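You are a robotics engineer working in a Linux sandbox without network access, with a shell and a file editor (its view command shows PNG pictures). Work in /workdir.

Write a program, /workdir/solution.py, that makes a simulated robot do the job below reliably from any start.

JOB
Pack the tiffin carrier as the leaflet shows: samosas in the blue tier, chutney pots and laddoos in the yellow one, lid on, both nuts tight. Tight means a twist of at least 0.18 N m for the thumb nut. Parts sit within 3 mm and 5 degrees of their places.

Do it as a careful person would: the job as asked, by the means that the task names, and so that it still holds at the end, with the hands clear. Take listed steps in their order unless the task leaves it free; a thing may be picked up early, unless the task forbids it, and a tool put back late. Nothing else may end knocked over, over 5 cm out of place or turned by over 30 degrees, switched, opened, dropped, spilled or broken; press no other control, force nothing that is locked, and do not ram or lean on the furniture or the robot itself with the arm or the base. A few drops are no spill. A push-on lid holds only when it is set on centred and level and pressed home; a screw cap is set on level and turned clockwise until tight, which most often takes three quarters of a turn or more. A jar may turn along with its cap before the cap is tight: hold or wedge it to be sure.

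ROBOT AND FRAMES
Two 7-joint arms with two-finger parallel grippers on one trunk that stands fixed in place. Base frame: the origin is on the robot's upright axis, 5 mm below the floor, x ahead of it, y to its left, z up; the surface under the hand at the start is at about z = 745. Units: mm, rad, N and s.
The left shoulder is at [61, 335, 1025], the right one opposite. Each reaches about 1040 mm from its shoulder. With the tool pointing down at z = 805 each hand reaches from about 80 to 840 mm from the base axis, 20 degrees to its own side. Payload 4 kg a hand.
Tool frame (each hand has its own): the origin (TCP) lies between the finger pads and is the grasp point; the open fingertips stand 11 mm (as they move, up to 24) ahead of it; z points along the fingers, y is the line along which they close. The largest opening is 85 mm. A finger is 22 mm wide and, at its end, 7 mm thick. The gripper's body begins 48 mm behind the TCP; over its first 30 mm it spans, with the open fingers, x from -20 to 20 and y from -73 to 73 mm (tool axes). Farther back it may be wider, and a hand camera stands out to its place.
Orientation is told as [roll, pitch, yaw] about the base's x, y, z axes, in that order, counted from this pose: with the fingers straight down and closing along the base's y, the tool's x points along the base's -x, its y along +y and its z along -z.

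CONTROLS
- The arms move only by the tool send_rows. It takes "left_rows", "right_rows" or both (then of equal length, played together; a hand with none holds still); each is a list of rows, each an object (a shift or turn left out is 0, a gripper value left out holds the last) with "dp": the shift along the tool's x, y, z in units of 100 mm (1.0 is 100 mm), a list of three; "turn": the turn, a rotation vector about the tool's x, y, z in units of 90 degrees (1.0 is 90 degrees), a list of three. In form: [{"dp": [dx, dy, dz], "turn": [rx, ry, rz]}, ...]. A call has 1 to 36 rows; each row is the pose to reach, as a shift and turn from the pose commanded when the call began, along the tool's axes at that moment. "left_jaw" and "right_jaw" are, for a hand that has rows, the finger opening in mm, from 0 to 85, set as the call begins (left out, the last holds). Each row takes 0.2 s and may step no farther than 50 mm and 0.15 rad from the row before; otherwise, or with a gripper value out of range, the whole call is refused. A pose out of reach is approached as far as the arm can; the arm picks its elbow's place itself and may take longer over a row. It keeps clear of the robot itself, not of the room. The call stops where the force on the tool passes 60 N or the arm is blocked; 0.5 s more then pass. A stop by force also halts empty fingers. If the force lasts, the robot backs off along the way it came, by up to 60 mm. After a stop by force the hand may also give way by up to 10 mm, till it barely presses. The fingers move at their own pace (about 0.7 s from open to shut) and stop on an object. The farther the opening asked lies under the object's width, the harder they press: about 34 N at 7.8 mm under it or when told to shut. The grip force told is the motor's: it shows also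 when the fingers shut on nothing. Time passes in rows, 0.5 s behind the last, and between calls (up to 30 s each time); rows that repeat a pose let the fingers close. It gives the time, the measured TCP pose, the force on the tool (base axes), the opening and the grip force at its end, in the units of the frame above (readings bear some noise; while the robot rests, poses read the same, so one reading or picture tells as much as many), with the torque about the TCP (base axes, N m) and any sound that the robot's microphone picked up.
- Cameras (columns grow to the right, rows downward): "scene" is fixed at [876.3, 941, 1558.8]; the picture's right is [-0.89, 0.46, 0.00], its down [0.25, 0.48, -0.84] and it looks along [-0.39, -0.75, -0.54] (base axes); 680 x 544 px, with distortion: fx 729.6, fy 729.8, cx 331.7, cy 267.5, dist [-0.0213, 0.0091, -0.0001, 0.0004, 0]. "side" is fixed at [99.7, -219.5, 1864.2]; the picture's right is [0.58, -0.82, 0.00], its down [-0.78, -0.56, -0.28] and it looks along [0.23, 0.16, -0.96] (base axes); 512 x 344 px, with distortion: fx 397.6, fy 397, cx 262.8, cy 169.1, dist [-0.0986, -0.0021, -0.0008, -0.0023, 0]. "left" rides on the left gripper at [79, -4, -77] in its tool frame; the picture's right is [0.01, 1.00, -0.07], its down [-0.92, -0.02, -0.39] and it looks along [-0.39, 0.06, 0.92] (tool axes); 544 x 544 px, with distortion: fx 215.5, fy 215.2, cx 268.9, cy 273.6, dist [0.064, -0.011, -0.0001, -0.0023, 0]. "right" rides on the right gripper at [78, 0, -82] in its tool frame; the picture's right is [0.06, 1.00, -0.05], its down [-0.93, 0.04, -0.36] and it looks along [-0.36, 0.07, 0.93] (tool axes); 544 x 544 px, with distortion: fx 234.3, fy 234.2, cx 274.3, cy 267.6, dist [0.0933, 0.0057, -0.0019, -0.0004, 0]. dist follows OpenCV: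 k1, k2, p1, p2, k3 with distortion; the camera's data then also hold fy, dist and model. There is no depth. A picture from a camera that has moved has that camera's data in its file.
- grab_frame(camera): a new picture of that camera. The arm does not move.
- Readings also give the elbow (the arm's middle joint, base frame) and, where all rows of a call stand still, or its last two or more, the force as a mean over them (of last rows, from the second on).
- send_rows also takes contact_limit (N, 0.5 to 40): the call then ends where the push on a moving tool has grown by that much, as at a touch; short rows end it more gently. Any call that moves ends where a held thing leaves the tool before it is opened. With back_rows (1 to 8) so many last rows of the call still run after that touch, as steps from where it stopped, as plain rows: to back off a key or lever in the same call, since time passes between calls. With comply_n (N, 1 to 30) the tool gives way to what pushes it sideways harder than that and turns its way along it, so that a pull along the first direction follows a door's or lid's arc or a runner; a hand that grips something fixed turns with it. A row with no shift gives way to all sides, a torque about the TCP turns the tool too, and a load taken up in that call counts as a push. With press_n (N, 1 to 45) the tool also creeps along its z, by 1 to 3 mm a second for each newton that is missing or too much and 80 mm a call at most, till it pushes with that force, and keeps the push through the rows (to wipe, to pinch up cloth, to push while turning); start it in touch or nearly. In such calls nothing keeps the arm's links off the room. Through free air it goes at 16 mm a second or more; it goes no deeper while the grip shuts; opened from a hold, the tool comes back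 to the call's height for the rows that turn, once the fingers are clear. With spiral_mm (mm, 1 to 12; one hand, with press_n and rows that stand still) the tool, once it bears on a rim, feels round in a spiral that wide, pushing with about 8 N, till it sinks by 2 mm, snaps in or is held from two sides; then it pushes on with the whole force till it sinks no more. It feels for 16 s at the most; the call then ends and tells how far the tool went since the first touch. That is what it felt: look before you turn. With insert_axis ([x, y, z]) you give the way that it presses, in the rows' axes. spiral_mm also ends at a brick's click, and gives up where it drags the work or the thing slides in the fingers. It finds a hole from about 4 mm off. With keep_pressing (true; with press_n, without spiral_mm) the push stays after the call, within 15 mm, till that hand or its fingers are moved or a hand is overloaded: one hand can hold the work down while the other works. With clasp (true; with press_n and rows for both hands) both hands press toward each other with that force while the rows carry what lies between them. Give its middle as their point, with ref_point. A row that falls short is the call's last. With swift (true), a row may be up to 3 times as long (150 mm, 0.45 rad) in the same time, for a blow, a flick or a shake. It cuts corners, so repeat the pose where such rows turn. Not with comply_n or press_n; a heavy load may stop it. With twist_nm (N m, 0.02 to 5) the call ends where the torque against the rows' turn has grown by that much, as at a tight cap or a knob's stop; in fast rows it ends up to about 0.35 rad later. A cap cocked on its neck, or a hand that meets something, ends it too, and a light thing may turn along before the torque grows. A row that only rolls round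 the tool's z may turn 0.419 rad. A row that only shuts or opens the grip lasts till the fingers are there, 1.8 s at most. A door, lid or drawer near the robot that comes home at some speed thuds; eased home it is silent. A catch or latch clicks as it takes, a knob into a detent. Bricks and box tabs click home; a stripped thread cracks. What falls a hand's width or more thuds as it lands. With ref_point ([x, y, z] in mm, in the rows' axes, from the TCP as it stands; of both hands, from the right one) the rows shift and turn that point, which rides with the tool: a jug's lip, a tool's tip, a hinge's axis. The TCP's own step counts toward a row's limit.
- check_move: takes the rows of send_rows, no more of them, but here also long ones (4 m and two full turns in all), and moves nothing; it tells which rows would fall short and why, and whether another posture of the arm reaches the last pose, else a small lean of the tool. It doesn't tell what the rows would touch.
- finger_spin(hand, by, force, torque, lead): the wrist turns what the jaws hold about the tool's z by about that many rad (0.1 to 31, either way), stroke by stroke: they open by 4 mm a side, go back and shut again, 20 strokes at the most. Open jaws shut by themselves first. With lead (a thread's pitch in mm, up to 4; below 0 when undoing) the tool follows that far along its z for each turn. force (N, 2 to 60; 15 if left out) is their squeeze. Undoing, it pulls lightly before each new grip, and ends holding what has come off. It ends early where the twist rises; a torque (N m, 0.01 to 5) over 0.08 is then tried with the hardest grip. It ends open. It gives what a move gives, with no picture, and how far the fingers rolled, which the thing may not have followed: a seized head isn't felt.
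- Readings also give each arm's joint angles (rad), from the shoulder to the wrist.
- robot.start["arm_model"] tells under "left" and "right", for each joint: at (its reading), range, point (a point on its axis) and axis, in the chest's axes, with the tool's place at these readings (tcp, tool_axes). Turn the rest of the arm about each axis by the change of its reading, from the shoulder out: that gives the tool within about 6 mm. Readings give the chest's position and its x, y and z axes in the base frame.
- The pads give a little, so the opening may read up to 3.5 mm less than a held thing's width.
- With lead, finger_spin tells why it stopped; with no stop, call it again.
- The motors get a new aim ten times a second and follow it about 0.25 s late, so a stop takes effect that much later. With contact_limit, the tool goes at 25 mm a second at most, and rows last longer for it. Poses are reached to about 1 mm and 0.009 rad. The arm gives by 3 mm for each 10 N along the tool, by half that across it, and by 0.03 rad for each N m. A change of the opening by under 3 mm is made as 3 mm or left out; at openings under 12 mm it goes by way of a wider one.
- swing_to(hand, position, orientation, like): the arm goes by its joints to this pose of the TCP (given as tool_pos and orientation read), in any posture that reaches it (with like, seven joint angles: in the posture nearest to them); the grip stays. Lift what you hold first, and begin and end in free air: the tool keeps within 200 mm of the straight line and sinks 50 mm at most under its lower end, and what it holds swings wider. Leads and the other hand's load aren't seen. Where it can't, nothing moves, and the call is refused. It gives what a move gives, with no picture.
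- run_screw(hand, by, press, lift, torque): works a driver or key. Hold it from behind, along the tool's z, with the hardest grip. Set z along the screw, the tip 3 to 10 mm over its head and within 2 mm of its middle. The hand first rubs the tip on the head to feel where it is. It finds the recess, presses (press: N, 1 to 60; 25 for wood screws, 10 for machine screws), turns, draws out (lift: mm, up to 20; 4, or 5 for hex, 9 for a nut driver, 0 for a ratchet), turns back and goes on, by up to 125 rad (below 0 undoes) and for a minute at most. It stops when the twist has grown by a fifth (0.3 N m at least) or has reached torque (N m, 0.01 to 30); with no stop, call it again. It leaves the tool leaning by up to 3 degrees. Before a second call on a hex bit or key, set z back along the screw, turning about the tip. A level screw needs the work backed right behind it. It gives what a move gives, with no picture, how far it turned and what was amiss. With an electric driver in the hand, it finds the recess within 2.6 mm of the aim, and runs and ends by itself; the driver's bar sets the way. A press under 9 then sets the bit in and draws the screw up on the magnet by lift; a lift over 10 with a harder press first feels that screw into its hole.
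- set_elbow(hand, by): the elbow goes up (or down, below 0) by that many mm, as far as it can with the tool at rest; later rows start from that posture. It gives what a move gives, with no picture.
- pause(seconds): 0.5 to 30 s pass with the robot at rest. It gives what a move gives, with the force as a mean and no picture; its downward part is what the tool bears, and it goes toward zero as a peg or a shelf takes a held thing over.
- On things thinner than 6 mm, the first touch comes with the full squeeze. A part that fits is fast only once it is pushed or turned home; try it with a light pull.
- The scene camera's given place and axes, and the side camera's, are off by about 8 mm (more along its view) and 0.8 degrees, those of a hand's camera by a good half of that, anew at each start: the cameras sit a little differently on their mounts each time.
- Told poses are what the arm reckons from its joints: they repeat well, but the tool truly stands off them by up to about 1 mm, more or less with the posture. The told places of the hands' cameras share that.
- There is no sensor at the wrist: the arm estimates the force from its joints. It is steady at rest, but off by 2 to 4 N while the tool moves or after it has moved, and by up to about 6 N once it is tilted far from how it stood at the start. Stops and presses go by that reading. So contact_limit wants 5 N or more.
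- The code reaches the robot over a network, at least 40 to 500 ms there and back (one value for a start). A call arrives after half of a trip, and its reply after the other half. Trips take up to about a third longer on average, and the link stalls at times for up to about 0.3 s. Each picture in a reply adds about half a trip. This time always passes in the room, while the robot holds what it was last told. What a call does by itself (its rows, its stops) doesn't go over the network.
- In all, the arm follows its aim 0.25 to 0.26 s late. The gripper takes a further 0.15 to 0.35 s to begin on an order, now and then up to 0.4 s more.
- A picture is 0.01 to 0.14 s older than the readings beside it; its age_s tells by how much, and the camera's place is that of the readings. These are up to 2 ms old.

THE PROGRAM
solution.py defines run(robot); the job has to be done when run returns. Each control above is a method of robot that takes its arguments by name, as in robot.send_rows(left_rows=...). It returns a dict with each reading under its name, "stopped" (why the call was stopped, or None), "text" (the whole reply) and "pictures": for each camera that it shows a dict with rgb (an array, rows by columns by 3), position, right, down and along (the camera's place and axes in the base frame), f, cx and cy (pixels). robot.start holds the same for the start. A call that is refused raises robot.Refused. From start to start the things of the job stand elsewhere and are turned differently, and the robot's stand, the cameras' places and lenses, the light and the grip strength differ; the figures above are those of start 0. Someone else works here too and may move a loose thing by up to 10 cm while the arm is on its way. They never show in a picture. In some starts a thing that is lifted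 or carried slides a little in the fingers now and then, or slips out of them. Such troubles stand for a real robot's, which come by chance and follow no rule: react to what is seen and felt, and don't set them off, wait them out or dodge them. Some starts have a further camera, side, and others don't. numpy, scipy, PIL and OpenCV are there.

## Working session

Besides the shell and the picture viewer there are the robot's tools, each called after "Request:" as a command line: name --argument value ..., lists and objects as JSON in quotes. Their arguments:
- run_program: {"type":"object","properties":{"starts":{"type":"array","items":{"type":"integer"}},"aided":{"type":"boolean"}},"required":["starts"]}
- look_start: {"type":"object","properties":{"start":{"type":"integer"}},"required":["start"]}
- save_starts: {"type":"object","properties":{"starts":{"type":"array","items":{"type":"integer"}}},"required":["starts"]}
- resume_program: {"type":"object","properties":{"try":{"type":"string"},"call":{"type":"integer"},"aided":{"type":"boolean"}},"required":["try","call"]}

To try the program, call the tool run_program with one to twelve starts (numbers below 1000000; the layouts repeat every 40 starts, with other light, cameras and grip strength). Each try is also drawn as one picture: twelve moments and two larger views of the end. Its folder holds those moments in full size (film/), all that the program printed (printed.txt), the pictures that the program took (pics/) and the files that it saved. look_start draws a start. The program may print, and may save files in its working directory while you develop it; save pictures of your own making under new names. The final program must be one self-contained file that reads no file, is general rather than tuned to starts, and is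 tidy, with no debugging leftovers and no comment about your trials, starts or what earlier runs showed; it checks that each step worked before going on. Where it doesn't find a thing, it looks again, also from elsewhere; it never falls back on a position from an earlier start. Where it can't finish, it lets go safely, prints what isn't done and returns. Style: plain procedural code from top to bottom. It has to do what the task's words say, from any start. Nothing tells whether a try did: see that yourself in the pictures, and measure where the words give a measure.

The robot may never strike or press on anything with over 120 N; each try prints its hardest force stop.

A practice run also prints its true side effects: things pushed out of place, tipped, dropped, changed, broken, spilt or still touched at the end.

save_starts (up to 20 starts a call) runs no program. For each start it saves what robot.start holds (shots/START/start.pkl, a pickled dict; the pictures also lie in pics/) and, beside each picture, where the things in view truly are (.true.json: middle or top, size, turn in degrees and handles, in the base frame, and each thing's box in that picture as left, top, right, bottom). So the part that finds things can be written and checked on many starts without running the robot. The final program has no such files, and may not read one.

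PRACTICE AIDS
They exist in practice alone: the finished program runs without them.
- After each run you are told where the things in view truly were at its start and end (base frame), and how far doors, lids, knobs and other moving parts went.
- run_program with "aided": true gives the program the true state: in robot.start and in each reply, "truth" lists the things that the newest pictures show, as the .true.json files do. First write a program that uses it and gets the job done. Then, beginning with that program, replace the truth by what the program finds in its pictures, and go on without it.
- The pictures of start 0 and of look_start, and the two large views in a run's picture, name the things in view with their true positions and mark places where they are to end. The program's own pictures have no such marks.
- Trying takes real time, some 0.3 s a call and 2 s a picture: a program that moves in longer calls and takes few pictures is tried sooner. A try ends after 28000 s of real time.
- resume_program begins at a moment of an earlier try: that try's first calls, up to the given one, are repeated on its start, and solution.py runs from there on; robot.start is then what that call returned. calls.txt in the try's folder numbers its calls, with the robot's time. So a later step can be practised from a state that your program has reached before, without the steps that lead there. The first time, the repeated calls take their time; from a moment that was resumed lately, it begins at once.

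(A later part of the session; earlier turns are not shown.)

Request:
run_program --starts '[44,51,58,81,86,89,92,93,99,124,131,137]' --aided true

```text
start 44: the program ran to its end; ended at 1220 s after 691 calls; force stops 0; side effects: none; picture: runs/049_start44/film.png
truly, at the start (base frame, mm): tiffin frame middle [550.0, -176.0, 801.0], turned 163.0 degrees; blue tier middle [297.0, -391.0, 766.0], turned 50.0 degrees; yellow tier middle [519.0, -462.0, 766.0], turned -95.0 degrees; samosa middle [349.0, -10.0, 756.0], turned -24.0 degrees; samosa middle [326.0, -78.0, 756.0], turned 146.0 degrees; samosa middle [323.0, -162.0, 756.0], turned -80.0 degrees; samosa middle [311.0, -247.0, 756.0], turned -56.0 degrees; chutney pot middle [374.0, 93.0, 762.0], turned -57.0 degrees; laddoo middle [435.0, 73.0, 762.0], turned -103.0 degrees; chutney pot middle [388.0, 186.0, 762.0], turned 165.0 degrees; laddoo middle [344.0, 315.0, 754.0], turned -58.0 degrees; tiffin lid middle [549.0, 91.0, 766.0], turned 117.0 degrees; thumb nut middle [510.0, -27.0, 753.0], turned 46.0 degrees; thumb nut middle [375.0, -277.0, 753.0], turned -97.0 degrees; grey pastry board middle [443.0, -139.0, 742.0], turned -96.0 degrees; tiffin carrier leaflet middle [775.0, -155.0, 873.0], turned -95.0 degrees
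truly, at the end (base frame, mm): tiffin frame middle [495.0, -135.0, 801.0], turned -63.0 degrees; blue tier middle [494.0, -135.0, 774.0], turned 117.0 degrees; yellow tier middle [494.0, -135.0, 816.0], turned -63.0 degrees; samosa middle [488.0, -175.0, 768.0], turned -79.0 degrees; samosa middle [534.0, -142.0, 768.0], turned 13.0 degrees; samosa middle [453.0, -127.0, 768.0], turned -168.0 degrees; samosa middle [509.0, -87.0, 768.0], turned -18.0 degrees; chutney pot middle [539.0, -149.0, 816.0], turned -94.0 degrees; laddoo middle [510.0, -92.0, 815.0], turned -44.0 degrees; chutney pot middle [450.0, -122.0, 816.0], turned 145.0 degrees; laddoo middle [480.0, -178.0, 816.0], turned -121.0 degrees; tiffin lid middle [494.0, -135.0, 858.0], turned 117.0 degrees; thumb nut middle [453.0, -54.0, 851.0], turned -26.0 degrees; thumb nut middle [536.0, -216.0, 851.0], turned 141.0 degrees; grey pastry board middle [443.0, -139.0, 742.0], turned -96.0 degrees
The tiffin carrier is packed and both nuts are tight.
cpu 33 {'set_down': 2, 'settle': 15, 'locate!': 1, 'pick_up!': 1}

start 51: the program ran to its end; ended at 1604 s after 970 calls; force stops 0; side effects: none; picture: runs/049_start51/film.png
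truly, at the start (base frame, mm): tiffin frame middle [515.0, -210.0, 807.0], turned -92.0 degrees; blue tier middle [547.0, -475.0, 774.0], turned 127.0 degrees; yellow tier middle [508.0, -15.0, 774.0], turned 8.0 degrees; samosa middle [302.0, -61.0, 764.0], turned 157.0 degrees; samosa middle [313.0, 17.0, 764.0], turned 33.0 degrees; samosa middle [357.0, -235.0, 764.0], turned 13.0 degrees; samosa middle [310.0, -322.0, 764.0], turned -13.0 degrees; chutney pot middle [409.0, 46.0, 769.0], turned 65.0 degrees; laddoo middle [419.0, 218.0, 761.0], turned -82.0 degrees; chutney pot middle [387.0, 108.0, 769.0], turned -45.0 degrees; laddoo middle [328.0, 135.0, 769.0], turned 55.0 degrees; tiffin lid middle [345.0, -502.0, 773.0], turned 52.0 degrees; thumb nut middle [307.0, -159.0, 761.0], turned -49.0 degrees; thumb nut middle [464.0, -341.0, 761.0], turned -143.0 degrees; tiffin carrier leaflet middle [791.0, -73.0, 868.0], turned -93.0 degrees; grey pastry board middle [447.0, -223.0, 750.0], turned -92.0 degrees
truly, at the end (base frame, mm): tiffin frame middle [459.0, -174.0, 807.0], turned -61.0 degrees; blue tier middle [460.0, -174.0, 781.0], turned 119.0 degrees; yellow tier middle [459.0, -174.0, 822.0], turned -61.0 degrees; samosa middle [421.0, -167.0, 775.0], turned -166.0 degrees; samosa middle [472.0, -126.0, 775.0], turned -14.0 degrees; samosa middle [497.0, -190.0, 775.0], turned 134.0 degrees; samosa middle [444.0, -211.0, 775.0], turned 43.0 degrees; chutney pot middle [502.0, -185.0, 821.0], turned 97.0 degrees; laddoo middle [471.0, -132.0, 821.0], turned -131.0 degrees; chutney pot middle [416.0, -161.0, 821.0], turned -54.0 degrees; laddoo middle [447.0, -216.0, 821.0], turned -1.0 degrees; tiffin lid middle [459.0, -174.0, 861.0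], turned 119.0 degrees; thumb nut middle [502.0, -251.0, 855.0], turned -143.0 degrees; thumb nut middle [417.0, -98.0, 855.0], turned -145.0 degrees; grey pastry board middle [447.0, -223.0, 750.0], turned -92.0 degrees
The tiffin carrier is packed and both nuts are tight.
cpu 32 {'set_down': 2, 'settle': 30, 'feel_in!': 1, 'put_into_carrier!': 1}

start 58: the program ran to its end; ended at 1719 s after 952 calls; force stops 0; side effects: none; picture: runs/049_start58/film.png
truly, at the start (base frame, mm): tiffin frame middle [594.0, -167.0, 811.0], turned 172.0 degrees; blue tier middle [354.0, -424.0, 776.0], turned -68.0 degrees; yellow tier middle [576.0, 153.0, 776.0], turned 112.0 degrees; samosa middle [361.0, 28.0, 766.0], turned -166.0 degrees; samosa middle [416.0, -138.0, 766.0], turned -34.0 degrees; samosa middle [324.0, -215.0, 766.0], turned -178.0 degrees; samosa middle [309.0, -285.0, 766.0], turned 19.0 degrees; chutney pot middle [414.0, 203.0, 772.0], turned -60.0 degrees; laddoo middle [574.0, -25.0, 772.0], turned 69.0 degrees; chutney pot middle [368.0, 141.0, 772.0], turned -17.0 degrees; laddoo middle [447.0, 121.0, 772.0], turned -10.0 degrees; tiffin lid middle [573.0, -406.0, 776.0], turned -161.0 degrees; thumb nut middle [433.0, -11.0, 763.0], turned 107.0 degrees; thumb nut middle [408.0, -296.0, 763.0], turned 55.0 degrees; grey pastry board middle [481.0, -167.0, 752.0], turned -94.0 degrees; tiffin carrier leaflet middle [821.0, -273.0, 877.0], turned -99.0 degrees
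truly, at the end (base frame, mm): tiffin frame middle [524.0, -101.0, 811.0], turned 119.0 degrees; blue tier middle [524.0, -100.0, 784.0], turned -60.0 degrees; yellow tier middle [524.0, -101.0, 825.0], turned 120.0 degrees; samosa middle [475.0, -86.0, 778.0], turned 75.0 degrees; samosa middle [572.0, -113.0, 778.0], turned -103.0 degrees; samosa middle [512.0, -148.0, 778.0], turned 165.0 degrees; samosa middle [537.0, -51.0, 778.0], turned -13.0 degrees; chutney pot middle [568.0, -113.0, 825.0], turned -67.0 degrees; laddoo middle [537.0, -58.0, 825.0], turned 149.0 degrees; chutney pot middle [481.0, -89.0, 825.0], turned -66.0 degrees; laddoo middle [512.0, -144.0, 825.0], turned -30.0 degrees; tiffin lid middle [523.0, -101.0, 866.0], turned 119.0 degrees; thumb nut middle [568.0, -179.0, 859.0], turned 36.0 degrees; thumb nut middle [480.0, -23.0, 859.0], turned 57.0 degrees; grey pastry board middle [481.0, -167.0, 752.0], turned -94.0 degrees
The tiffin carrier is packed and both nuts are tight.
cpu 37 {'set_down': 4, 'look_round': 2, 'locate!': 1, 'put_into_carrier!': 1, 'settle': 17, 'pick_up!': 1}

start 81: the program ran to its end; ended at 1308 s after 818 calls; force stops 0; side effects: none; picture: runs/049_start81/film.png
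truly, at the start (base frame, mm): tiffin frame middle [645.0, -99.0, 811.0], turned -85.0 degrees; blue tier middle [700.0, -450.0, 777.0], turned -176.0 degrees; yellow tier middle [670.0, 224.0, 777.0], turned -4.0 degrees; samosa middle [466.0, 78.0, 767.0], turned -121.0 degrees; samosa middle [487.0, -37.0, 767.0], turned -140.0 degrees; samosa middle [471.0, -124.0, 767.0], turned 28.0 degrees; samosa middle [470.0, -216.0, 767.0], turned -141.0 degrees; chutney pot middle [554.0, 135.0, 772.0], turned -83.0 degrees; laddoo middle [526.0, 326.0, 765.0], turned 171.0 degrees; chutney pot middle [431.0, 180.0, 772.0], turned -36.0 degrees; laddoo middle [428.0, 276.0, 772.0], turned -144.0 degrees; tiffin lid middle [478.0, -338.0, 776.0], turned -159.0 degrees; thumb nut middle [527.0, 48.0, 763.0], turned 72.0 degrees; thumb nut middle [751.0, -81.0, 763.0], turned -89.0 degrees; grey pastry board middle [591.0, -88.0, 752.0], turned -90.0 degrees
truly, at the end (base frame, mm): tiffin frame middle [579.0, -44.0, 811.0], turned -87.0 degrees; blue tier middle [578.0, -44.0, 785.0], turned -87.0 degrees; yellow tier middle [578.0, -45.0, 826.0], turned -87.0 degrees; samosa middle [609.0, -17.0, 779.0], turned -161.0 degrees; samosa middle [604.0, -77.0, 779.0], turned 107.0 degrees; samosa middle [547.0, -72.0, 779.0], turned 18.0 degrees; chutney pot middle [545.0, -14.0, 826.0], turned 167.0 degrees; laddoo middle [608.0, -13.0, 825.0], turned 152.0 degrees; chutney pot middle [613.0, -75.0, 826.0], turned -27.0 degrees; laddoo middle [549.0, -78.0, 825.0], turned -163.0 degrees; tiffin lid middle [578.0, -44.0, 867.0], turned -87.0 degrees; thumb nut middle [584.0, -134.0, 867.0], turned 25.0 degrees; thumb nut middle [763.0, -296.0, 769.0], turned 108.0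 degrees
Not done: the nuts on their rods; both nuts tight
cpu 51 {'set_down': 4, 'settle': 12, 'locate!': 8, 'look_round': 2, 'pick_up!': 1, 'unwind': 3, 'search': 5, 'pack!': 1}

start 86: the program ran to its end; ended at 1166 s after 742 calls; force stops 0; side effects: none; picture: runs/049_start86/film.png
truly, at the start (base frame, mm): tiffin frame middle [538.0, 45.0, 804.0], turned -79.0 degrees; blue tier middle [419.0, -238.0, 771.0], turned 46.0 degrees; yellow tier middle [624.0, -209.0, 771.0], turned -77.0 degrees; samosa middle [374.0, 159.0, 762.0], turned 55.0 degrees; samosa middle [307.0, 188.0, 762.0], turned 95.0 degrees; samosa middle [359.0, -60.0, 762.0], turned -143.0 degrees; samosa middle [335.0, 108.0, 762.0], turned -100.0 degrees; chutney pot middle [413.0, 425.0, 764.0], turned -54.0 degrees; laddoo middle [279.0, 441.0, 760.0], turned -29.0 degrees; chutney pot middle [365.0, 295.0, 767.0], turned -23.0 degrees; laddoo middle [405.0, 257.0, 767.0], turned 3.0 degrees; tiffin lid middle [524.0, 300.0, 771.0], turned 98.0 degrees; thumb nut middle [320.0, 2.0, 758.0], turned -133.0 degrees; thumb nut middle [616.0, 187.0, 758.0], turned -42.0 degrees; grey pastry board middle [475.0, 27.0, 748.0], turned -82.0 degrees; tiffin carrier leaflet middle [811.0, 156.0, 881.0], turned -96.0 degrees
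truly, at the end (base frame, mm): tiffin frame middle [538.0, 44.0, 804.0], turned -81.0 degrees; blue tier middle [538.0, 45.0, 779.0], turned 100.0 degrees; yellow tier middle [538.0, 45.0, 818.0], turned -81.0 degrees; samosa middle [499.0, 75.0, 773.0], turned 54.0 degrees; samosa middle [556.0, 80.0, 773.0], turned 85.0 degrees; samosa middle [578.0, 16.0, 773.0], turned -127.0 degrees; samosa middle [520.0, 11.0, 773.0], turned -97.0 degrees; chutney pot middle [574.0, 20.0, 818.0], turned 35.0 degrees; laddoo middle [514.0, 9.0, 818.0], turned 21.0 degrees; chutney pot middle [503.0, 70.0, 818.0], turned -33.0 degrees; laddoo middle [563.0, 80.0, 818.0], turned 31.0 degrees; tiffin lid middle [538.0, 43.0, 858.0], turned 99.0 degrees; thumb nut middle [524.0, 129.0, 851.0], turned -146.0 degrees; thumb nut middle [552.0, -41.0, 851.0], turned -109.0 degrees; grey pastry board middle [475.0, 28.0, 748.0], turned -82.0 degrees
The tiffin carrier is packed and both nuts are tight.
cpu 31 {'settle': 15, 'set_down': 3}

start 89: the program ran to its end; ended at 1395 s after 820 calls; force stops 0; side effects: none; picture: runs/049_start89/film.png
truly, at the start (base frame, mm): tiffin frame middle [421.0, -118.0, 797.0], turned -106.0 degrees; blue tier middle [289.0, -413.0, 765.0], turned -79.0 degrees; yellow tier middle [556.0, -421.0, 765.0], turned 82.0 degrees; samosa middle [299.0, -45.0, 755.0], turned 19.0 degrees; samosa middle [551.0, -3.0, 755.0], turned 131.0 degrees; samosa middle [236.0, -133.0, 755.0], turned 95.0 degrees; samosa middle [266.0, -224.0, 755.0], turned -159.0 degrees; chutney pot middle [296.0, 86.0, 761.0], turned -101.0 degrees; laddoo middle [341.0, 249.0, 760.0], turned -145.0 degrees; chutney pot middle [261.0, 13.0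, 761.0], turned 139.0 degrees; laddoo middle [268.0, 282.0, 760.0], turned -69.0 degrees; tiffin lid middle [489.0, 203.0, 764.0], turned 90.0 degrees; thumb nut middle [551.0, -251.0, 752.0], turned 45.0 degrees; thumb nut middle [370.0, -237.0, 752.0], turned 83.0 degrees; grey pastry board middle [390.0, -105.0, 741.0], turned -88.0 degrees; tiffin carrier leaflet middle [750.0, -91.0, 877.0], turned -87.0 degrees
truly, at the end (base frame, mm): tiffin frame middle [421.0, -116.0, 797.0], turned -106.0 degrees; blue tier middle [420.0, -116.0, 772.0], turned -106.0 degrees; yellow tier middle [421.0, -116.0, 811.0], turned 74.0 degrees; samosa middle [443.0, -147.0, 766.0], turned -32.0 degrees; samosa middle [398.0, -85.0, 766.0], turned 149.0 degrees; chutney pot middle [400.0, -78.0, 810.0], turned -99.0 degrees; laddoo middle [458.0, -95.0, 810.0], turned -178.0 degrees; chutney pot middle [442.0, -153.0, 810.0], turned -179.0 degrees; laddoo middle [384.0, -136.0, 810.0], turned -155.0 degrees; tiffin lid middle [422.0, -116.0, 849.0], turned 74.0 degrees; thumb nut middle [398.0, -197.0, 843.0], turned 6.0 degrees; thumb nut middle [444.0, -36.0, 843.0], turned 110.0 degrees; grey pastry board middle [390.0, -105.0, 741.0], turned -88.0 degrees
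The tiffin carrier is packed and both nuts are tight.
cpu 30 {'unwind': 2, 'settle': 16, 'set_down': 3, 'locate!': 1}

start 92: the program ran to its end; ended at 1594 s after 858 calls; force stops 0; side effects: none; picture: runs/049_start92/film.png
truly, at the start (base frame, mm): tiffin frame middle [490.0, -196.0, 809.0], turned -82.0 degrees; blue tier middle [338.0, -438.0, 775.0], turned 68.0 degrees; yellow tier middle [551.0, 113.0, 775.0], turned 38.0 degrees; samosa middle [342.0, -37.0, 766.0], turned -87.0 degrees; samosa middle [335.0, -111.0, 766.0], turned 5.0 degrees; samosa middle [324.0, -209.0, 766.0], turned 35.0 degrees; samosa middle [332.0, -306.0, 766.0], turned -172.0 degrees; chutney pot middle [337.0, 52.0, 771.0], turned -11.0 degrees; laddoo middle [341.0, 258.0, 763.0], turned -53.0 degrees; chutney pot middle [353.0, 112.0, 771.0], turned -48.0 degrees; laddoo middle [423.0, 133.0, 771.0], turned -28.0 degrees; tiffin lid middle [619.0, -494.0, 775.0], turned 9.0 degrees; thumb nut middle [275.0, -109.0, 762.0], turned -53.0 degrees; thumb nut middle [639.0, -120.0, 755.0], turned 142.0 degrees; grey pastry board middle [446.0, -177.0, 751.0], turned -89.0 degrees; tiffin carrier leaflet middle [837.0, -154.0, 879.0], turned -78.0 degrees
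truly, at the end (base frame, mm): tiffin frame middle [466.0, -165.0, 809.0], turned -83.0 degrees; blue tier middle [467.0, -166.0, 783.0], turned 98.0 degrees; yellow tier middle [466.0, -166.0, 824.0], turned 98.0 degrees; samosa middle [447.0, -201.0, 777.0], turned -97.0 degrees; samosa middle [502.0, -187.0, 777.0], turned -8.0 degrees; samosa middle [438.0, -138.0, 777.0], turned -67.0 degrees; samosa middle [495.0, -138.0, 777.0], turned -155.0 degrees; chutney pot middle [501.0, -193.0, 823.0], turned 34.0 degrees; laddoo middle [492.0, -132.0, 823.0], turned -102.0 degrees; chutney pot middle [430.0, -139.0, 823.0], turned -92.0 degrees; laddoo middle [440.0, -200.0, 823.0], turned -52.0 degrees; tiffin lid middle [466.0, -165.0, 864.0], turned 98.0 degrees; thumb nut middle [455.0, -78.0, 857.0], turned -163.0 degrees; thumb nut middle [478.0, -253.0, 857.0], turned 62.0 degrees; grey pastry board middle [446.0, -177.0, 751.0], turned -89.0 degrees
The tiffin carrier is packed and both nuts are tight.
cpu 34 {'set_down': 1, 'settle': 24}

start 93: the program ran to its end; ended at 1401 s after 735 calls; force stops 0; side effects: none; picture: runs/049_start93/film.png
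truly, at the start (base frame, mm): tiffin frame middle [489.0, -157.0, 804.0], turned -93.0 degrees; blue tier middle [561.0, 82.0, 771.0], turned -66.0 degrees; yellow tier middle [561.0, -506.0, 771.0], turned 173.0 degrees; samosa middle [341.0, -48.0, 761.0], turned -149.0 degrees; samosa middle [315.0, -120.0, 761.0], turned 77.0 degrees; samosa middle [632.0, -99.0, 761.0], turned -112.0 degrees; samosa middle [339.0, -293.0, 761.0], turned -113.0 degrees; chutney pot middle [345.0, 43.0, 766.0], turned -168.0 degrees; laddoo middle [446.0, 37.0, 766.0], turned 121.0 degrees; chutney pot middle [462.0, 230.0, 763.0], turned 136.0 degrees; laddoo middle [302.0, 205.0, 766.0], turned -151.0 degrees; tiffin lid middle [369.0, -431.0, 770.0], turned 103.0 degrees; thumb nut middle [383.0, 178.0, 758.0], turned -65.0 degrees; thumb nut middle [617.0, -273.0, 758.0], turned 152.0 degrees; grey pastry board middle [460.0, -171.0, 747.0], turned -90.0 degrees; tiffin carrier leaflet middle [803.0, -158.0, 874.0], turned -86.0 degrees
truly, at the end (base frame, mm): tiffin frame middle [490.0, -157.0, 804.0], turned -93.0 degrees; blue tier middle [490.0, -157.0, 778.0], turned -93.0 degrees; yellow tier middle [490.0, -157.0, 818.0], turned -93.0 degrees; samosa middle [457.0, -182.0, 773.0], turned 14.0 degrees; samosa middle [515.0, -127.0, 773.0], turned 73.0 degrees; samosa middle [511.0, -190.0, 773.0], turned 104.0 degrees; samosa middle [468.0, -125.0, 773.0], turned -77.0 degrees; chutney pot middle [520.0, -189.0, 818.0], turned 145.0 degrees; laddoo middle [458.0, -186.0, 817.0], turned 90.0 degrees; chutney pot middle [461.0, -124.0, 818.0], turned 81.0 degrees; laddoo middle [522.0, -128.0, 818.0], turned -149.0 degrees; tiffin lid middle [490.0, -157.0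, 858.0], turned 87.0 degrees; thumb nut middle [496.0, -71.0, 851.0], turned 58.0 degrees; thumb nut middle [485.0, -244.0, 851.0], turned -95.0 degrees; grey pastry board middle [460.0, -171.0, 747.0], turned -90.0 degrees
The tiffin carrier is packed and both nuts are tight.
cpu 31 {'settle': 15, 'locate!': 2, 'look_round': 1, 'pick_up!': 1, 'set_down': 1}

start 99: the program ran to its end; ended at 1197 s after 811 calls; force stops 0; side effects: none; picture: runs/049_start99/film.png
truly, at the start (base frame, mm): tiffin frame middle [530.0, -181.0, 795.0], turned 1.0 degrees; blue tier middle [362.0, -420.0, 762.0], turned -78.0 degrees; yellow tier middle [558.0, -512.0, 762.0], turned -163.0 degrees; samosa middle [366.0, 48.0, 752.0], turned -29.0 degrees; samosa middle [398.0, -94.0, 752.0], turned -72.0 degrees; samosa middle [347.0, -166.0, 752.0], turned -139.0 degrees; samosa middle [341.0, -224.0, 752.0], turned 127.0 degrees; chutney pot middle [486.0, -73.0, 757.0], turned 178.0 degrees; laddoo middle [488.0, 201.0, 757.0], turned -137.0 degrees; chutney pot middle [389.0, 152.0, 757.0], turned 28.0 degrees; laddoo middle [472.0, 101.0, 757.0], turned -52.0 degrees; tiffin lid middle [598.0, 104.0, 761.0], turned -31.0 degrees; thumb nut middle [334.0, -63.0, 749.0], turned 152.0 degrees; thumb nut middle [587.0, -71.0, 749.0], turned 54.0 degrees; grey pastry board middle [498.0, -153.0, 737.0], turned -95.0 degrees
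truly, at the end (base frame, mm): tiffin frame middle [493.0, -135.0, 795.0], turned 59.0 degrees; blue tier middle [493.0, -135.0, 769.0], turned 59.0 degrees; yellow tier middle [493.0, -135.0, 810.0], turned -121.0 degrees; samosa middle [540.0, -122.0, 763.0], turned -77.0 degrees; samosa middle [509.0, -172.0, 763.0], turned -48.0 degrees; samosa middle [482.0, -87.0, 763.0], turned 13.0 degrees; samosa middle [445.0, -147.0, 763.0], turned 103.0 degrees; chutney pot middle [504.0, -178.0, 809.0], turned 75.0 degrees; chutney pot middle [482.0, -91.0, 809.0], turned 10.0 degrees; laddoo middle [452.0, -145.0, 809.0], turned -42.0 degrees; tiffin lid middle [493.0, -134.0, 850.0], turned -121.0 degrees; thumb nut middle [539.0, -61.0, 843.0], turned 114.0 degrees; thumb nut middle [447.0, -210.0, 843.0], turned -21.0 degrees; grey pastry board middle [498.0, -153.0, 737.0], turned -95.0 degrees
The tiffin carrier is packed and both nuts are tight.
cpu 34 {'set_down': 4, 'settle': 15, 'locate!': 2}

start 124: the program ran to its end; ended at 1145 s after 685 calls; force stops 0; side effects: none; picture: runs/049_start124/film.png
truly, at the start (base frame, mm): tiffin frame middle [550.0, -176.0, 801.0], turned 163.0 degrees; blue tier middle [297.0, -391.0, 766.0], turned 50.0 degrees; yellow tier middle [519.0, -462.0, 766.0], turned -95.0 degrees; samosa middle [349.0, -10.0, 756.0], turned -24.0 degrees; samosa middle [326.0, -78.0, 756.0], turned 146.0 degrees; samosa middle [323.0, -162.0, 756.0], turned -80.0 degrees; samosa middle [311.0, -247.0, 756.0], turned -56.0 degrees; chutney pot middle [374.0, 93.0, 762.0], turned -57.0 degrees; laddoo middle [435.0, 73.0, 762.0], turned -103.0 degrees; chutney pot middle [388.0, 186.0, 762.0], turned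 165.0 degrees; laddoo middle [344.0, 315.0, 754.0], turned -58.0 degrees; tiffin lid middle [549.0, 91.0, 766.0], turned 117.0 degrees; thumb nut middle [510.0, -27.0, 753.0], turned 46.0 degrees; thumb nut middle [375.0, -277.0, 753.0], turned -97.0 degrees; grey pastry board middle [443.0, -139.0, 742.0], turned -96.0 degrees; tiffin carrier leaflet middle [775.0, -155.0, 873.0], turned -95.0 degrees
truly, at the end (base frame, mm): tiffin frame middle [496.0, -134.0, 801.0], turned -63.0 degrees; blue tier middle [496.0, -133.0, 774.0], turned 117.0 degrees; yellow tier middle [496.0, -133.0, 816.0], turned -63.0 degrees; samosa middle [490.0, -175.0, 768.0], turned -76.0 degrees; samosa middle [537.0, -140.0, 768.0], turned 12.0 degrees; samosa middle [455.0, -125.0, 768.0], turned -169.0 degrees; samosa middle [510.0, -84.0, 768.0], turned -17.0 degrees; chutney pot middle [540.0, -147.0, 816.0], turned -91.0 degrees; laddoo middle [481.0, -177.0, 815.0], turned -47.0 degrees; chutney pot middle [452.0, -119.0, 816.0], turned 126.0 degrees; laddoo middle [510.0, -89.0, 815.0], turned -93.0 degrees; tiffin lid middle [495.0, -133.0, 858.0], turned 117.0 degrees; thumb nut middle [454.0, -53.0, 851.0], turned 11.0 degrees; thumb nut middle [537.0, -215.0, 851.0], turned -88.0 degrees; grey pastry board middle [443.0, -139.0, 742.0], turned -96.0 degrees
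The tiffin carrier is packed and both nuts are tight.
cpu 31 {'set_down': 2, 'settle': 18}

start 131: the program ran to its end; ended at 1101 s after 719 calls; force stops 0; side effects: none; picture: runs/049_start131/film.png
truly, at the start (base frame, mm): tiffin frame middle [515.0, -210.0, 807.0], turned -92.0 degrees; blue tier middle [547.0, -475.0, 774.0], turned 127.0 degrees; yellow tier middle [508.0, -15.0, 774.0], turned 8.0 degrees; samosa middle [302.0, -61.0, 764.0], turned 157.0 degrees; samosa middle [313.0, 17.0, 764.0], turned 33.0 degrees; samosa middle [357.0, -235.0, 764.0], turned 13.0 degrees; samosa middle [310.0, -322.0, 764.0], turned -13.0 degrees; chutney pot middle [409.0, 46.0, 769.0], turned 65.0 degrees; laddoo middle [419.0, 218.0, 761.0], turned -82.0 degrees; chutney pot middle [387.0, 108.0, 769.0], turned -45.0 degrees; laddoo middle [328.0, 135.0, 769.0], turned 55.0 degrees; tiffin lid middle [345.0, -502.0, 773.0], turned 52.0 degrees; thumb nut middle [307.0, -159.0, 761.0], turned -49.0 degrees; thumb nut middle [464.0, -341.0, 761.0], turned -143.0 degrees; grey pastry board middle [447.0, -223.0, 750.0], turned -92.0 degrees; tiffin carrier leaflet middle [791.0, -73.0, 868.0], turned -93.0 degrees
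truly, at the end (base frame, mm): tiffin frame middle [451.0, -168.0, 807.0], turned -62.0 degrees; blue tier middle [452.0, -167.0, 781.0], turned 118.0 degrees; yellow tier middle [452.0, -168.0, 822.0], turned -62.0 degrees; samosa middle [438.0, -213.0, 775.0], turned 162.0 degrees; samosa middle [491.0, -175.0, 775.0], turned 11.0 degrees; samosa middle [416.0, -150.0, 775.0], turned -47.0 degrees; samosa middle [466.0, -121.0, 775.0], turned -15.0 degrees; chutney pot middle [494.0, -181.0, 821.0], turned 82.0 degrees; laddoo middle [440.0, -208.0, 821.0], turned -115.0 degrees; chutney pot middle [409.0, -155.0, 821.0], turned -58.0 degrees; laddoo middle [465.0, -126.0, 821.0], turned 28.0 degrees; tiffin lid middle [452.0, -168.0, 861.0], turned 118.0 degrees; thumb nut middle [492.0, -245.0, 855.0], turned -142.0 degrees; thumb nut middle [410.0, -91.0, 855.0], turned -146.0 degrees; grey pastry board middle [447.0, -223.0, 750.0], turned -92.0 degrees
The tiffin carrier is packed and both nuts are tight.
cpu 32 {'set_down': 1, 'settle': 17, 'locate!': 1}

start 137: the program ran to its end; ended at 1572 s after 847 calls; force stops 0; side effects: none; picture: runs/049_start137/film.png
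truly, at the start (base frame, mm): tiffin frame middle [648.0, -176.0, 812.0], turned -74.0 degrees; blue tier middle [734.0, -450.0, 778.0], turned 71.0 degrees; yellow tier middle [545.0, -439.0, 778.0], turned 61.0 degrees; samosa middle [564.0, -7.0, 768.0], turned 45.0 degrees; samosa middle [479.0, -76.0, 768.0], turned 160.0 degrees; samosa middle [478.0, 41.0, 768.0], turned 19.0 degrees; samosa middle [479.0, -234.0, 768.0], turned 34.0 degrees; chutney pot middle [555.0, 237.0, 771.0], turned -130.0 degrees; laddoo middle [763.0, -57.0, 773.0], turned 126.0 degrees; chutney pot middle [434.0, 210.0, 774.0], turned 26.0 degrees; laddoo middle [513.0, 179.0, 773.0], turned 64.0 degrees; tiffin lid middle [673.0, 105.0, 777.0], turned 54.0 degrees; thumb nut middle [779.0, -194.0, 765.0], turned 176.0 degrees; thumb nut middle [589.0, -314.0, 765.0], turned -4.0 degrees; grey pastry board middle [607.0, -165.0, 754.0], turned -83.0 degrees
truly, at the end (base frame, mm): tiffin frame middle [514.0, -123.0, 812.0], turned -76.0 degrees; blue tier middle [514.0, -122.0, 786.0], turned 104.0 degrees; yellow tier middle [514.0, -123.0, 827.0], turned 104.0 degrees; samosa middle [546.0, -150.0, 780.0], turned 117.0 degrees; samosa middle [482.0, -98.0, 780.0], turned -62.0 degrees; samosa middle [539.0, -90.0, 780.0], turned -151.0 degrees; samosa middle [497.0, -160.0, 780.0], turned -91.0 degrees; chutney pot middle [475.0, -99.0, 827.0], turned -156.0 degrees; laddoo middle [491.0, -162.0, 826.0], turned 123.0 degrees; chutney pot middle [553.0, -146.0, 827.0], turned -18.0 degrees; laddoo middle [538.0, -86.0, 826.0], turned 51.0 degrees; tiffin lid middle [514.0, -123.0, 868.0], turned 104.0 degrees; thumb nut middle [493.0, -36.0, 861.0], turned -91.0 degrees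; thumb nut middle [535.0, -210.0, 861.0], turned 138.0 degrees
The tiffin carrier is packed and both nuts are tight.
cpu 36 {'set_down': 5, 'settle': 15, 'look_round': 1, 'set_down!': 1}
```

```bash
cd /workdir; python3 ev.py 049; grep -E "thud|left the tool|SHORT" runs/049*/log.txt | cut -c1-220; grep -n ">pack nut" runs/049_start81/log.txt
```

```text
049_start124 s 0.8/0 s 0.8/1 s 1.9/1 s 1.6/0 c 0.4/0 c 0.5/0 l 0.5/0 l 0.8/0
049_start131 s 1.1/1 s 0.7/1 s 0.1/3 s 1.2/1 c 0.6/0 c 0.8/0 l 0.2/0 l 2.2/0
049_start137 s 2.4/2 s 1.0/0 s 1.7/0 s 2.0/1 c 0.3/0 c 1.0/0 l 0.0/0 l 1.5/0
049_start44 s 0.5/1 s 0.4/0 s 2.3/1 s 0.3/0 c 1.2/0 c 1.7/0 l 1.0/0 l 0.7/0
049_start51 s 0.9/0 s 1.0/0 s 0.1/2 s 1.6/2 c 0.7/0 c 1.0/0 l 0.4/0 l 0.3/0
049_start58 s 1.1/3 s 1.7/0 s 1.0/0 s 1.2/2 c 0.3/0 c 0.6/0 l 0.6/0 l 1.1/0
049_start81 s 2.1/1 s 0.5/1 s 0.9/0 s 0.8/1 c 1.0/0 c 1.3/0 l 1.2/0 l 1.4/0
049_start86 s 1.9/0 s 1.1/2 s 1.5/2 s 1.2/0 c 0.3/0 c 0.4/0 l 0.4/0 l 1.6/0
049_start89 s 0.9/1 s 0.4/0 s 0.1/2 s 1.7/2 c 0.8/0 c 0.4/0 l 0.7/0 l 0.5/0
049_start92 s 0.2/0 s 0.8/0 s 0.9/0 s 1.7/3 c 0.4/0 c 0.2/0 l 1.4/0 l 1.3/0
049_start93 s 1.2/2 s 0.8/1 s 2.0/2 s 1.9/1 c 0.7/0 c 0.4/0 l 0.4/0 l 0.2/0
049_start99 s 1.9/2 s 0.7/1 s 1.2/0 s 1.2/1 c 0.6/0 c 1.4/0 l 1.4/0 l 0.2/0
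runs/049_start137/log.txt:724 1215 p156     . r {} [686.7, -94.8, 932.1] F [-1.4, -0.4, -0.5] T 0.31  w 22.4 0.3 heard: thud stopped in row 11 (right hand): the held thing left the tool; the commanded pose is now the mea
runs/049_start137/log.txt:724 1219 p156     SHORT right [593.5  10.6 832.6] [686.7 -94.8 932.1] [ -2.8   2.3 809.5] [0.466, 0.942, 0.059, 0.745, 0.15, 1.408, 1.81] True 2.33
runs/049_start58/log.txt:108 214 p37     . r {} [527.3, -103.6, 928.4] F [-2.0, -1.8, 1.5] T 0.34  w 0.0 58.0 stopped in row 5 (right hand): the held thing left the tool; the commanded pose is now the measured one
runs/049_start58/log.txt:108 216 p37     SHORT right [ 527.2 -104.3  884.6] [ 527.3 -103.6  928.4] [ 5.5 -0.7 -0.6] [0.595, 0.602, 0.248, 1.421, -0.155, 1.145, -2.178] True 5.45
runs/049_start58/log.txt:742 1194 p142     . r {} [572.7, -405.8, 831.6] F [-1.6, -1.0, 1.8] T 0.17  w 0.0 57.5 stopped in row 5 (right hand): the held thing left the tool; the commanded pose is now the measured one
runs/049_start81/log.txt:702 1113 p145     SHORT right [531.2 128.9 829.4] [706.8 -45.  848.4] [ -10.4   -2.8 3100.4] [0.447, 1.218, 0.621, 0.466, -0.773, 1.569, -1.365] True 2.00
runs/049_start81/log.txt:704 1117 p145     SHORT right [531.2 128.9 829.4] [695.5 -38.2 941.6] [   26.     11.6 -3051. ] [0.356, 1.244, 0.745, 0.037, -0.946, 1.883, -1.447] True 2.00
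runs/049_start81/log.txt:710 1125 p146     . r {'right_jaw': 35.8} [669.2, -16.7, 923.2] F [0.5, -0.1, 1.2] T -0.16  w 36.0 0.1 heard: thud
runs/049_start81/log.txt:712 1131 p146     SHORT right [686.7 -79.3 930.1] [663.1 -16.4 951.4] [ -118.7   222.2 -2587.1] [0.417, 1.23, 1.016, 0.026, -1.197, 1.958, -1.059] True 1.53
runs/049_start86/log.txt:734 1150 p167     SHORT right [ 270. -350. 1060.] [ 341.7 -248.9 1023.3] [   2.    -3.7 -969. ] [-0.695, 0.941, -2.068, 1.918, 0.808, 1.733, 0.124] True 0.50
runs/049_start86/log.txt:742 1166 p169 SHORT right [ 270. -350. 1060.] [ 322.8 -248.1 1030.9] [   5.8   -4.7 -730.1] [-0.707, 0.927, -2.122, 1.943, 0.77, 1.74, 0.319] True 0.50
runs/049_start89/log.txt:26 54 p11   SHORT right [ 600.  -80. 1070.] [ 613.2 -138.1 1069.2] [   4.4   -4.7 -102.6] [3.056, -1.0, 1.588, 0.798, 1.131, 1.941, 2.381] True 0.30
runs/049_start89/log.txt:602 872 p113     SHORT left [ 390.7 -188.9  909.9] [350.3  38.1 910.2] [ -8.6  -0.7 375.2] [3.058, -0.913, 1.639, 1.868, 0.949, 1.332, -2.574] True 4.66
306:652 1017 p132 >pack nut
```

View /workdir/runs/049_start81/film.png

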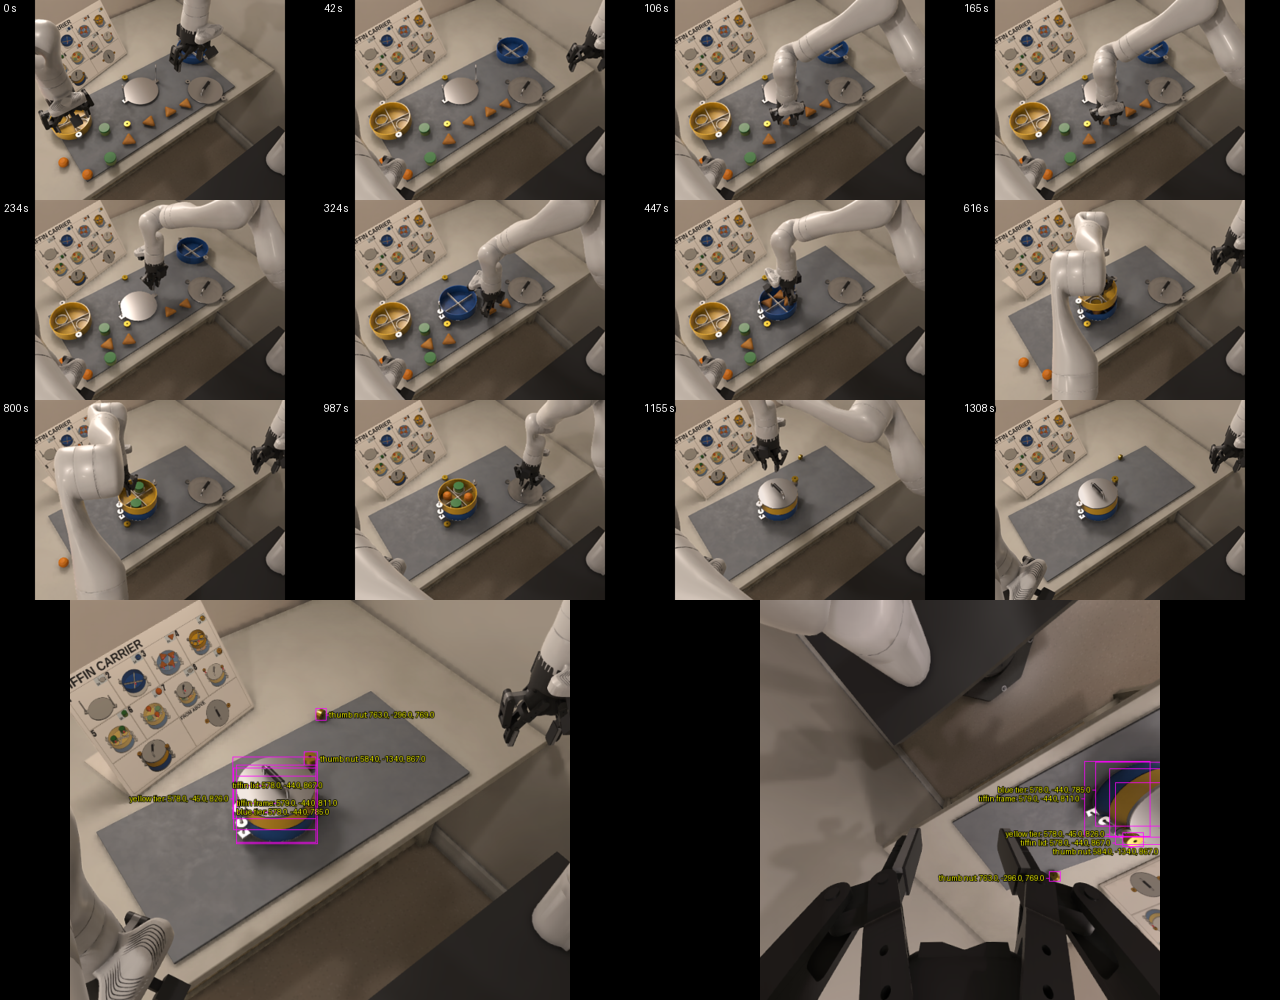

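```bash
cd /workdir && awk '$1>=680 && $1<=830' runs/049_start81/log.txt | cut -c1-330 | head -60
```

```text
682 1071 p141     fit_in_hand right [2] = None nut[ 545.3 -112.   902.6] y-44.6 t0.1 s0.93 E[ 1.3  0.  -0.   0.   0. ] in[ 0.1  1.5 26.6]
682 1071 p141       locate lid[581.7 -43.  846.2] y94.9 t0.0 s0.75P E[ 1.7  0.  -0.4 -0.1  0. ] [2] = True 
682 1071 p141     locate_carrier [2] = True frame[581.6 -42.8 755.5] y95.3 t0.0 s0.79P E[ 1.6  1.2 -0.3  0.3  0. ]
683 1074 p141     >feel_in way(right c18 nut lean0.00 to frame[ 590.  -132.4  858.4]) [ 588.5 -132.7  885. ]  8.158017185419807
684 1075 p141       settle right [ 588.5 -132.7  897.2]  0.0 = None e[-0.3 -0.  -1. ] [-2.  -0.2 -2. ]
685 1075 p141       . r {'contact_limit': 5} [587.9, -133.1, 888.3] F [0.6, 0.0, 2.1] T -0.16  w 25.9 42.1 
686 1078 p141       . r {'contact_limit': 6} [588.6, -133.2, 885.7] F [-0.1, -0.8, 5.5] T -0.28  w 25.9 42.8 
686 1080 p141     feel_in = True 
688 1084 p141   put_into_carrier = True 
692 1088 p143       locate lid[579.3 -43.9 846.1] y93.0 t0.0 s0.77P E[ 1.3  0.1 -0.5 -0.   0. ] [2] = True 
692 1088 p143     locate_carrier [2] = True frame[578.9 -43.8 755.4] y93.3 t0.0 s0.79P E[-0.1  0.2 -0.3  0.3  0. ]
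692 1088 p143     locate nut[ 584.9 -133.4  859.7] y-45.0 t0.0 s0.87 E[0.9 0.6 0.  0.  0. ] [2] = True 
692 1088 p143   inspect right = True [-0.2  0.9  1.3]P REL aim[ 0.  -6.1 -0.8] fall[ 0.1  5.2 -0.6]
692 1088 p143   plan nut[751.5 -81.  756. ] y-0.0 t0.0 s0.68 E[0.5 0.  0.3 0.  0. ] [1] = None 
692 1088 p143   plan nut[751.5 -81.  756. ] y-0.0 t0.0 s0.68 E[0.5 0.  0.3 0.  0. ] [8] = way(right c34 nut lean0.20 to board[533. 125. 756.]) 
692 1088 p143   >pick_up nut[751.5 -81.  756. ] y-0.0 t0.0 s0.68 E[0.5 0.  0.3 0.  0. ] way(right c34 nut lean0.20 to board[533. 125. 756.])
696 1098 p145     locate nut[751.2 -81.5 756.9] y-0.0 t0.0 s0.71 E[ 0.2 -0.5  1.2  0.   0. ] [2] = True 
698 1100 p145     . r {'contact_limit': 6} [750.0, -85.6, 785.0] F [1.5, 0.6, 2.9] T -0.14  w 38.9 0.1 
700 1107 p145   pick_up = True 
700 1107 p145   >set_down way(right c34 nut lean0.20 to board[533. 125. 756.])
702 1113 p145     SHORT right [531.2 128.9 829.4] [706.8 -45.  848.4] [ -10.4   -2.8 3100.4] [0.447, 1.218, 0.621, 0.466, -0.773, 1.569, -1.365] True 2.00
703 1116 p145     unwind right = None 
704 1117 p145     SHORT right [531.2 128.9 829.4] [695.5 -38.2 941.6] [   26.     11.6 -3051. ] [0.356, 1.244, 0.745, 0.037, -0.946, 1.883, -1.447] True 2.00
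705 1119 p145     unwind right = None 
706 1119 p146     fit_in_hand right [1] = None nut[693.  -35.4 924.5] y50.1 t1.5 s0.90 E[ 0.9 -0.5  0.8  0.   1. ] in[ 1.8 -0.5 28.6]
707 1119 p146     . r {'contact_limit': 7} [669.5, -17.5, 928.8] F [1.9, 0.8, 0.4] T -0.21  w 26.4 44.4 
708 1122 p146     . r {'contact_limit': 7} [669.4, -16.7, 926.9] F [0.1, 0.4, 1.7] T -0.12  w 26.4 44.0 
709 1124 p146     . r {'contact_limit': 5} [669.3, -16.8, 923.3] F [0.3, 0.5, 0.5] T -0.02  w 26.4 43.5 
710 1125 p146     . r {'right_jaw': 35.8} [669.2, -16.7, 923.2] F [0.5, -0.1, 1.2] T -0.16  w 36.0 0.1 heard: thud
712 1131 p146     SHORT right [686.7 -79.3 930.1] [663.1 -16.4 951.4] [ -118.7   222.2 -2587.1] [0.417, 1.23, 1.016, 0.026, -1.197, 1.958, -1.059] True 1.53
714 1132 p146       . r {'hand': 'right', 'position': [370.0, -350.0, 1060.0], 'orientation': [0, 0, -1.0], 'like': [0, 0.2, 0, 1.8, 0, 1.15, 2.141592653589793]} [369.7, -350.5, 1060.5] F [1.7, -0.4, 0.1] T -0.13  w 36.0 0.0 
714 1142 p146     unwind right = None 
716 1145 p147     locate nut[667.2 -13.6 894.9] y75.6 t2.0 s0.90 E[ 83.  120.3  35.2   0.    0. ] [1] = False 
722 1155 p150     look_round right [667.2 -13.6 894.9] = [3] 
722 1155 p150     locate nut[667.2 -13.6 756. ] y75.6 t2.0 s0.90 E[  83.   120.3 -103.7    0.     0. ] [3] = False 
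722 1155 p150     locate nut[667.2 -13.6 781. ] y75.6 t2.0 s0.90 E[ 83.  120.3 -78.7   0.    0. ] [3] = False 
722 1155 p150     locate nut[667.2 -13.6 806. ] y75.6 t2.0 s0.90 E[ 83.  120.3 -53.7   0.    0. ] [3] = False 
722 1155 p150     locate nut[667.2 -13.6 831. ] y75.6 t2.0 s0.90 E[ 83.  120.3 -28.7   0.    0. ] [3] = False 
722 1155 p150     locate nut[667.2 -13.6 851. ] y75.6 t2.0 s0.90 E[ 83.  120.3  -8.7   0.    0. ] [3] = False 
722 1155 p150     forget nut[667.2 -13.6 851. ] y75.6 t2.0 s0.90 E[ 83.  120.3  -8.7   0.    0. ] = None 
722 1155 p150     detect_leaning nut [3] = None nut[ 770.4 -291.6  770.4] y-71.8 t90.0 s0.69 E[ 0.4  2.1  1.4  0.  90. ]
722 1155 p150   set_down = True 
722 1155 p150   plan nut[ 770.4 -291.6  770.4] y-71.8 t90.0 s0.69 E[ 0.4  2.1  1.4  0.  90. ] [8] = None 
722 1155 p150   plan nut[ 770.4 -291.6  770.4] y-71.8 t90.0 s0.69 E[ 0.4  2.1  1.4  0.  90. ] [8] = None 
722 1155 p150   plan nut[ 770.4 -291.6  770.4] y-71.8 t90.0 s0.69 E[ 0.4  2.1  1.4  0.  90. ] [8] = None 
722 1155 p150   plan nut[ 770.4 -291.6  770.4] y-71.8 t90.0 s0.69 E[ 0.4  2.1  1.4  0.  90. ] [8] = None 
722 1155 p150   plan nut[ 770.4 -291.6  770.4] y-71.8 t90.0 s0.69 E[ 0.4  2.1  1.4  0.  90. ] [8] = None 
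722 1155 p150   plan nut[ 770.4 -291.6  770.4] y-71.8 t90.0 s0.69 E[ 0.4  2.1  1.4  0.  90. ] [8] = None 
722 1155 p150   forget nut[ 770.4 -291.6  770.4] y-71.8 t90.0 s0.69 E[ 0.4  2.1  1.4  0.  90. ] = None 
722 1155 p150   >search nut
730 1177 p153     . l {'left_jaw': 50.0} [469.0, 40.4, 1070.2] F [0.0, -1.1, -0.1] T -0.08  w 49.6 0.0 
739 1189 p157     . r {'right_jaw': 50.0} [468.3, -39.2, 1069.5] F [2.0, -0.5, 1.6] T -0.29  w 49.9 0.1 
740 1191 p158       locate lid[579.3 -43.7 846.8] y93.0 t0.0 s0.75P E[1.3 0.3 0.2 0.  0. ] [8] = True 
740 1191 p158     locate_carrier [8] = True frame[579.6 -44.1 756.4] y92.7 t0.0 s0.79P E[ 0.6 -0.1  0.6 -0.3  0. ]
740 1191 p158   search = True 
740 1191 p158   plan nut[ 757.4 -302.3  768.2] y-53.5 t90.0 s0.63 E[ 0.3 -1.9 -0.8  0.  90. ] [8] = None 
740 1191 p158   plan nut[ 757.4 -302.3  768.2] y-53.5 t90.0 s0.63 E[ 0.3 -1.9 -0.8  0.  90. ] [8] = None 
740 1191 p158   plan nut[ 757.4 -302.3  768.2] y-53.5 t90.0 s0.63 E[ 0.3 -1.9 -0.8  0.  90. ] [8] = None 
740 1191 p158   plan nut[ 757.4 -302.3  768.2] y-53.5 t90.0 s0.63 E[ 0.3 -1.9 -0.8  0.  90. ] [8] = None 
740 1191 p158   plan nut[ 757.4 -302.3  768.2] y-53.5 t90.0 s0.63 E[ 0.3 -1.9 -0.8  0.  90. ] [8] = None 
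```

```bash
cd /workdir && sed -n 700,718p runs/049_start81/calls.txt | cut -c1-300; grep -h "contact_limit': 7" runs/04[349]*/log.txt | grep -c . ; grep -H "contact_limit': 7" runs/04[349]*/log.txt | grep stopped | cut -c1-250; grep -H -B3 -A6 "SHORT left" runs/049_start89/log.txt | cut -d- -f2- | cut -c1-220
```

```text
700 1107.2 s send_rows
701 1110.7 s send_rows
702 1112.6 s send_rows
703 1115.5 s send_rows
704 1117.4 s send_rows
705 1118.8 s send_rows
706 1119.4 s grab_frame
707 1122.4 s send_rows
708 1123.5 s send_rows
709 1125.2 s send_rows
710 1127.4 s send_rows
711 1129.3 s send_rows
712 1130.7 s send_rows
713 1132.0 s send_rows
714 1142.4 s swing_to
715 1145.4 s send_rows
716 1145.7 s grab_frame
717 1147.4 s send_rows
718 1147.7 s grab_frame
137
601 869 p113     fit_in_hand left [1] = None laddoo[312.5 233.4 780.2] y-45.2 t0.0 s0.94 E[-0.5  0.4 -0.7  0.   0. ] in[ 0.2 -0.3 31.1]
601 869 p113   pick_up = True 
601 869 p113   >put_into_carrier way(left c14 laddoo lean0.00 to yellow[ 384.8 -136.6  795.3])
188.9  909.9] [350.3  38.1 910.2] [ -8.6  -0.7 375.2] [3.058, -0.913, 1.639, 1.868, 0.949, 1.332, -2.574] True 4.66
604 874 p113       . l {'hand': 'left', 'position': [370.0, 350.0, 1060.0], 'orientation': [0, 0, 1.0], 'like': [0, 0.2, 0, 1.8, 0, 1.15, 2.141592653589793]} [370.0, 349.6, 1060.1] F [-0.1, 1.1, -0.4] T 0.0  w 34.0 0.5 
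604 888 p113     unwind left = None 
607 893 p115     fit_in_hand left [1] = None laddoo[ 342.5 -104.4  879.3] y-84.5 t0.3 s0.91 E[ 0.5  0.7 -0.6  0.   0. ] in[-0.   0.  31.1]
607 893 p115     fit_in_hand left [1] = None laddoo[ 342.4 -104.4  879.3] y-84.5 t0.3 s0.91 E[ 0.5  0.6 -0.6  0.   0. ] in[-0.1  0.  31.1]
607 893 p115       locate yellow[ 421.7 -115.7  791.2] y74.3 t0.0 s0.80P E[ 0.7  0.3 -0.4  0.3  0. ] [1] = True 
607 893 p115     locate_carrier [1] = True frame[ 421.9 -115.9  745. ] y74.1 t0.0 s0.79P E[ 0.9  1.1 -0.3  0.1  0. ]
```

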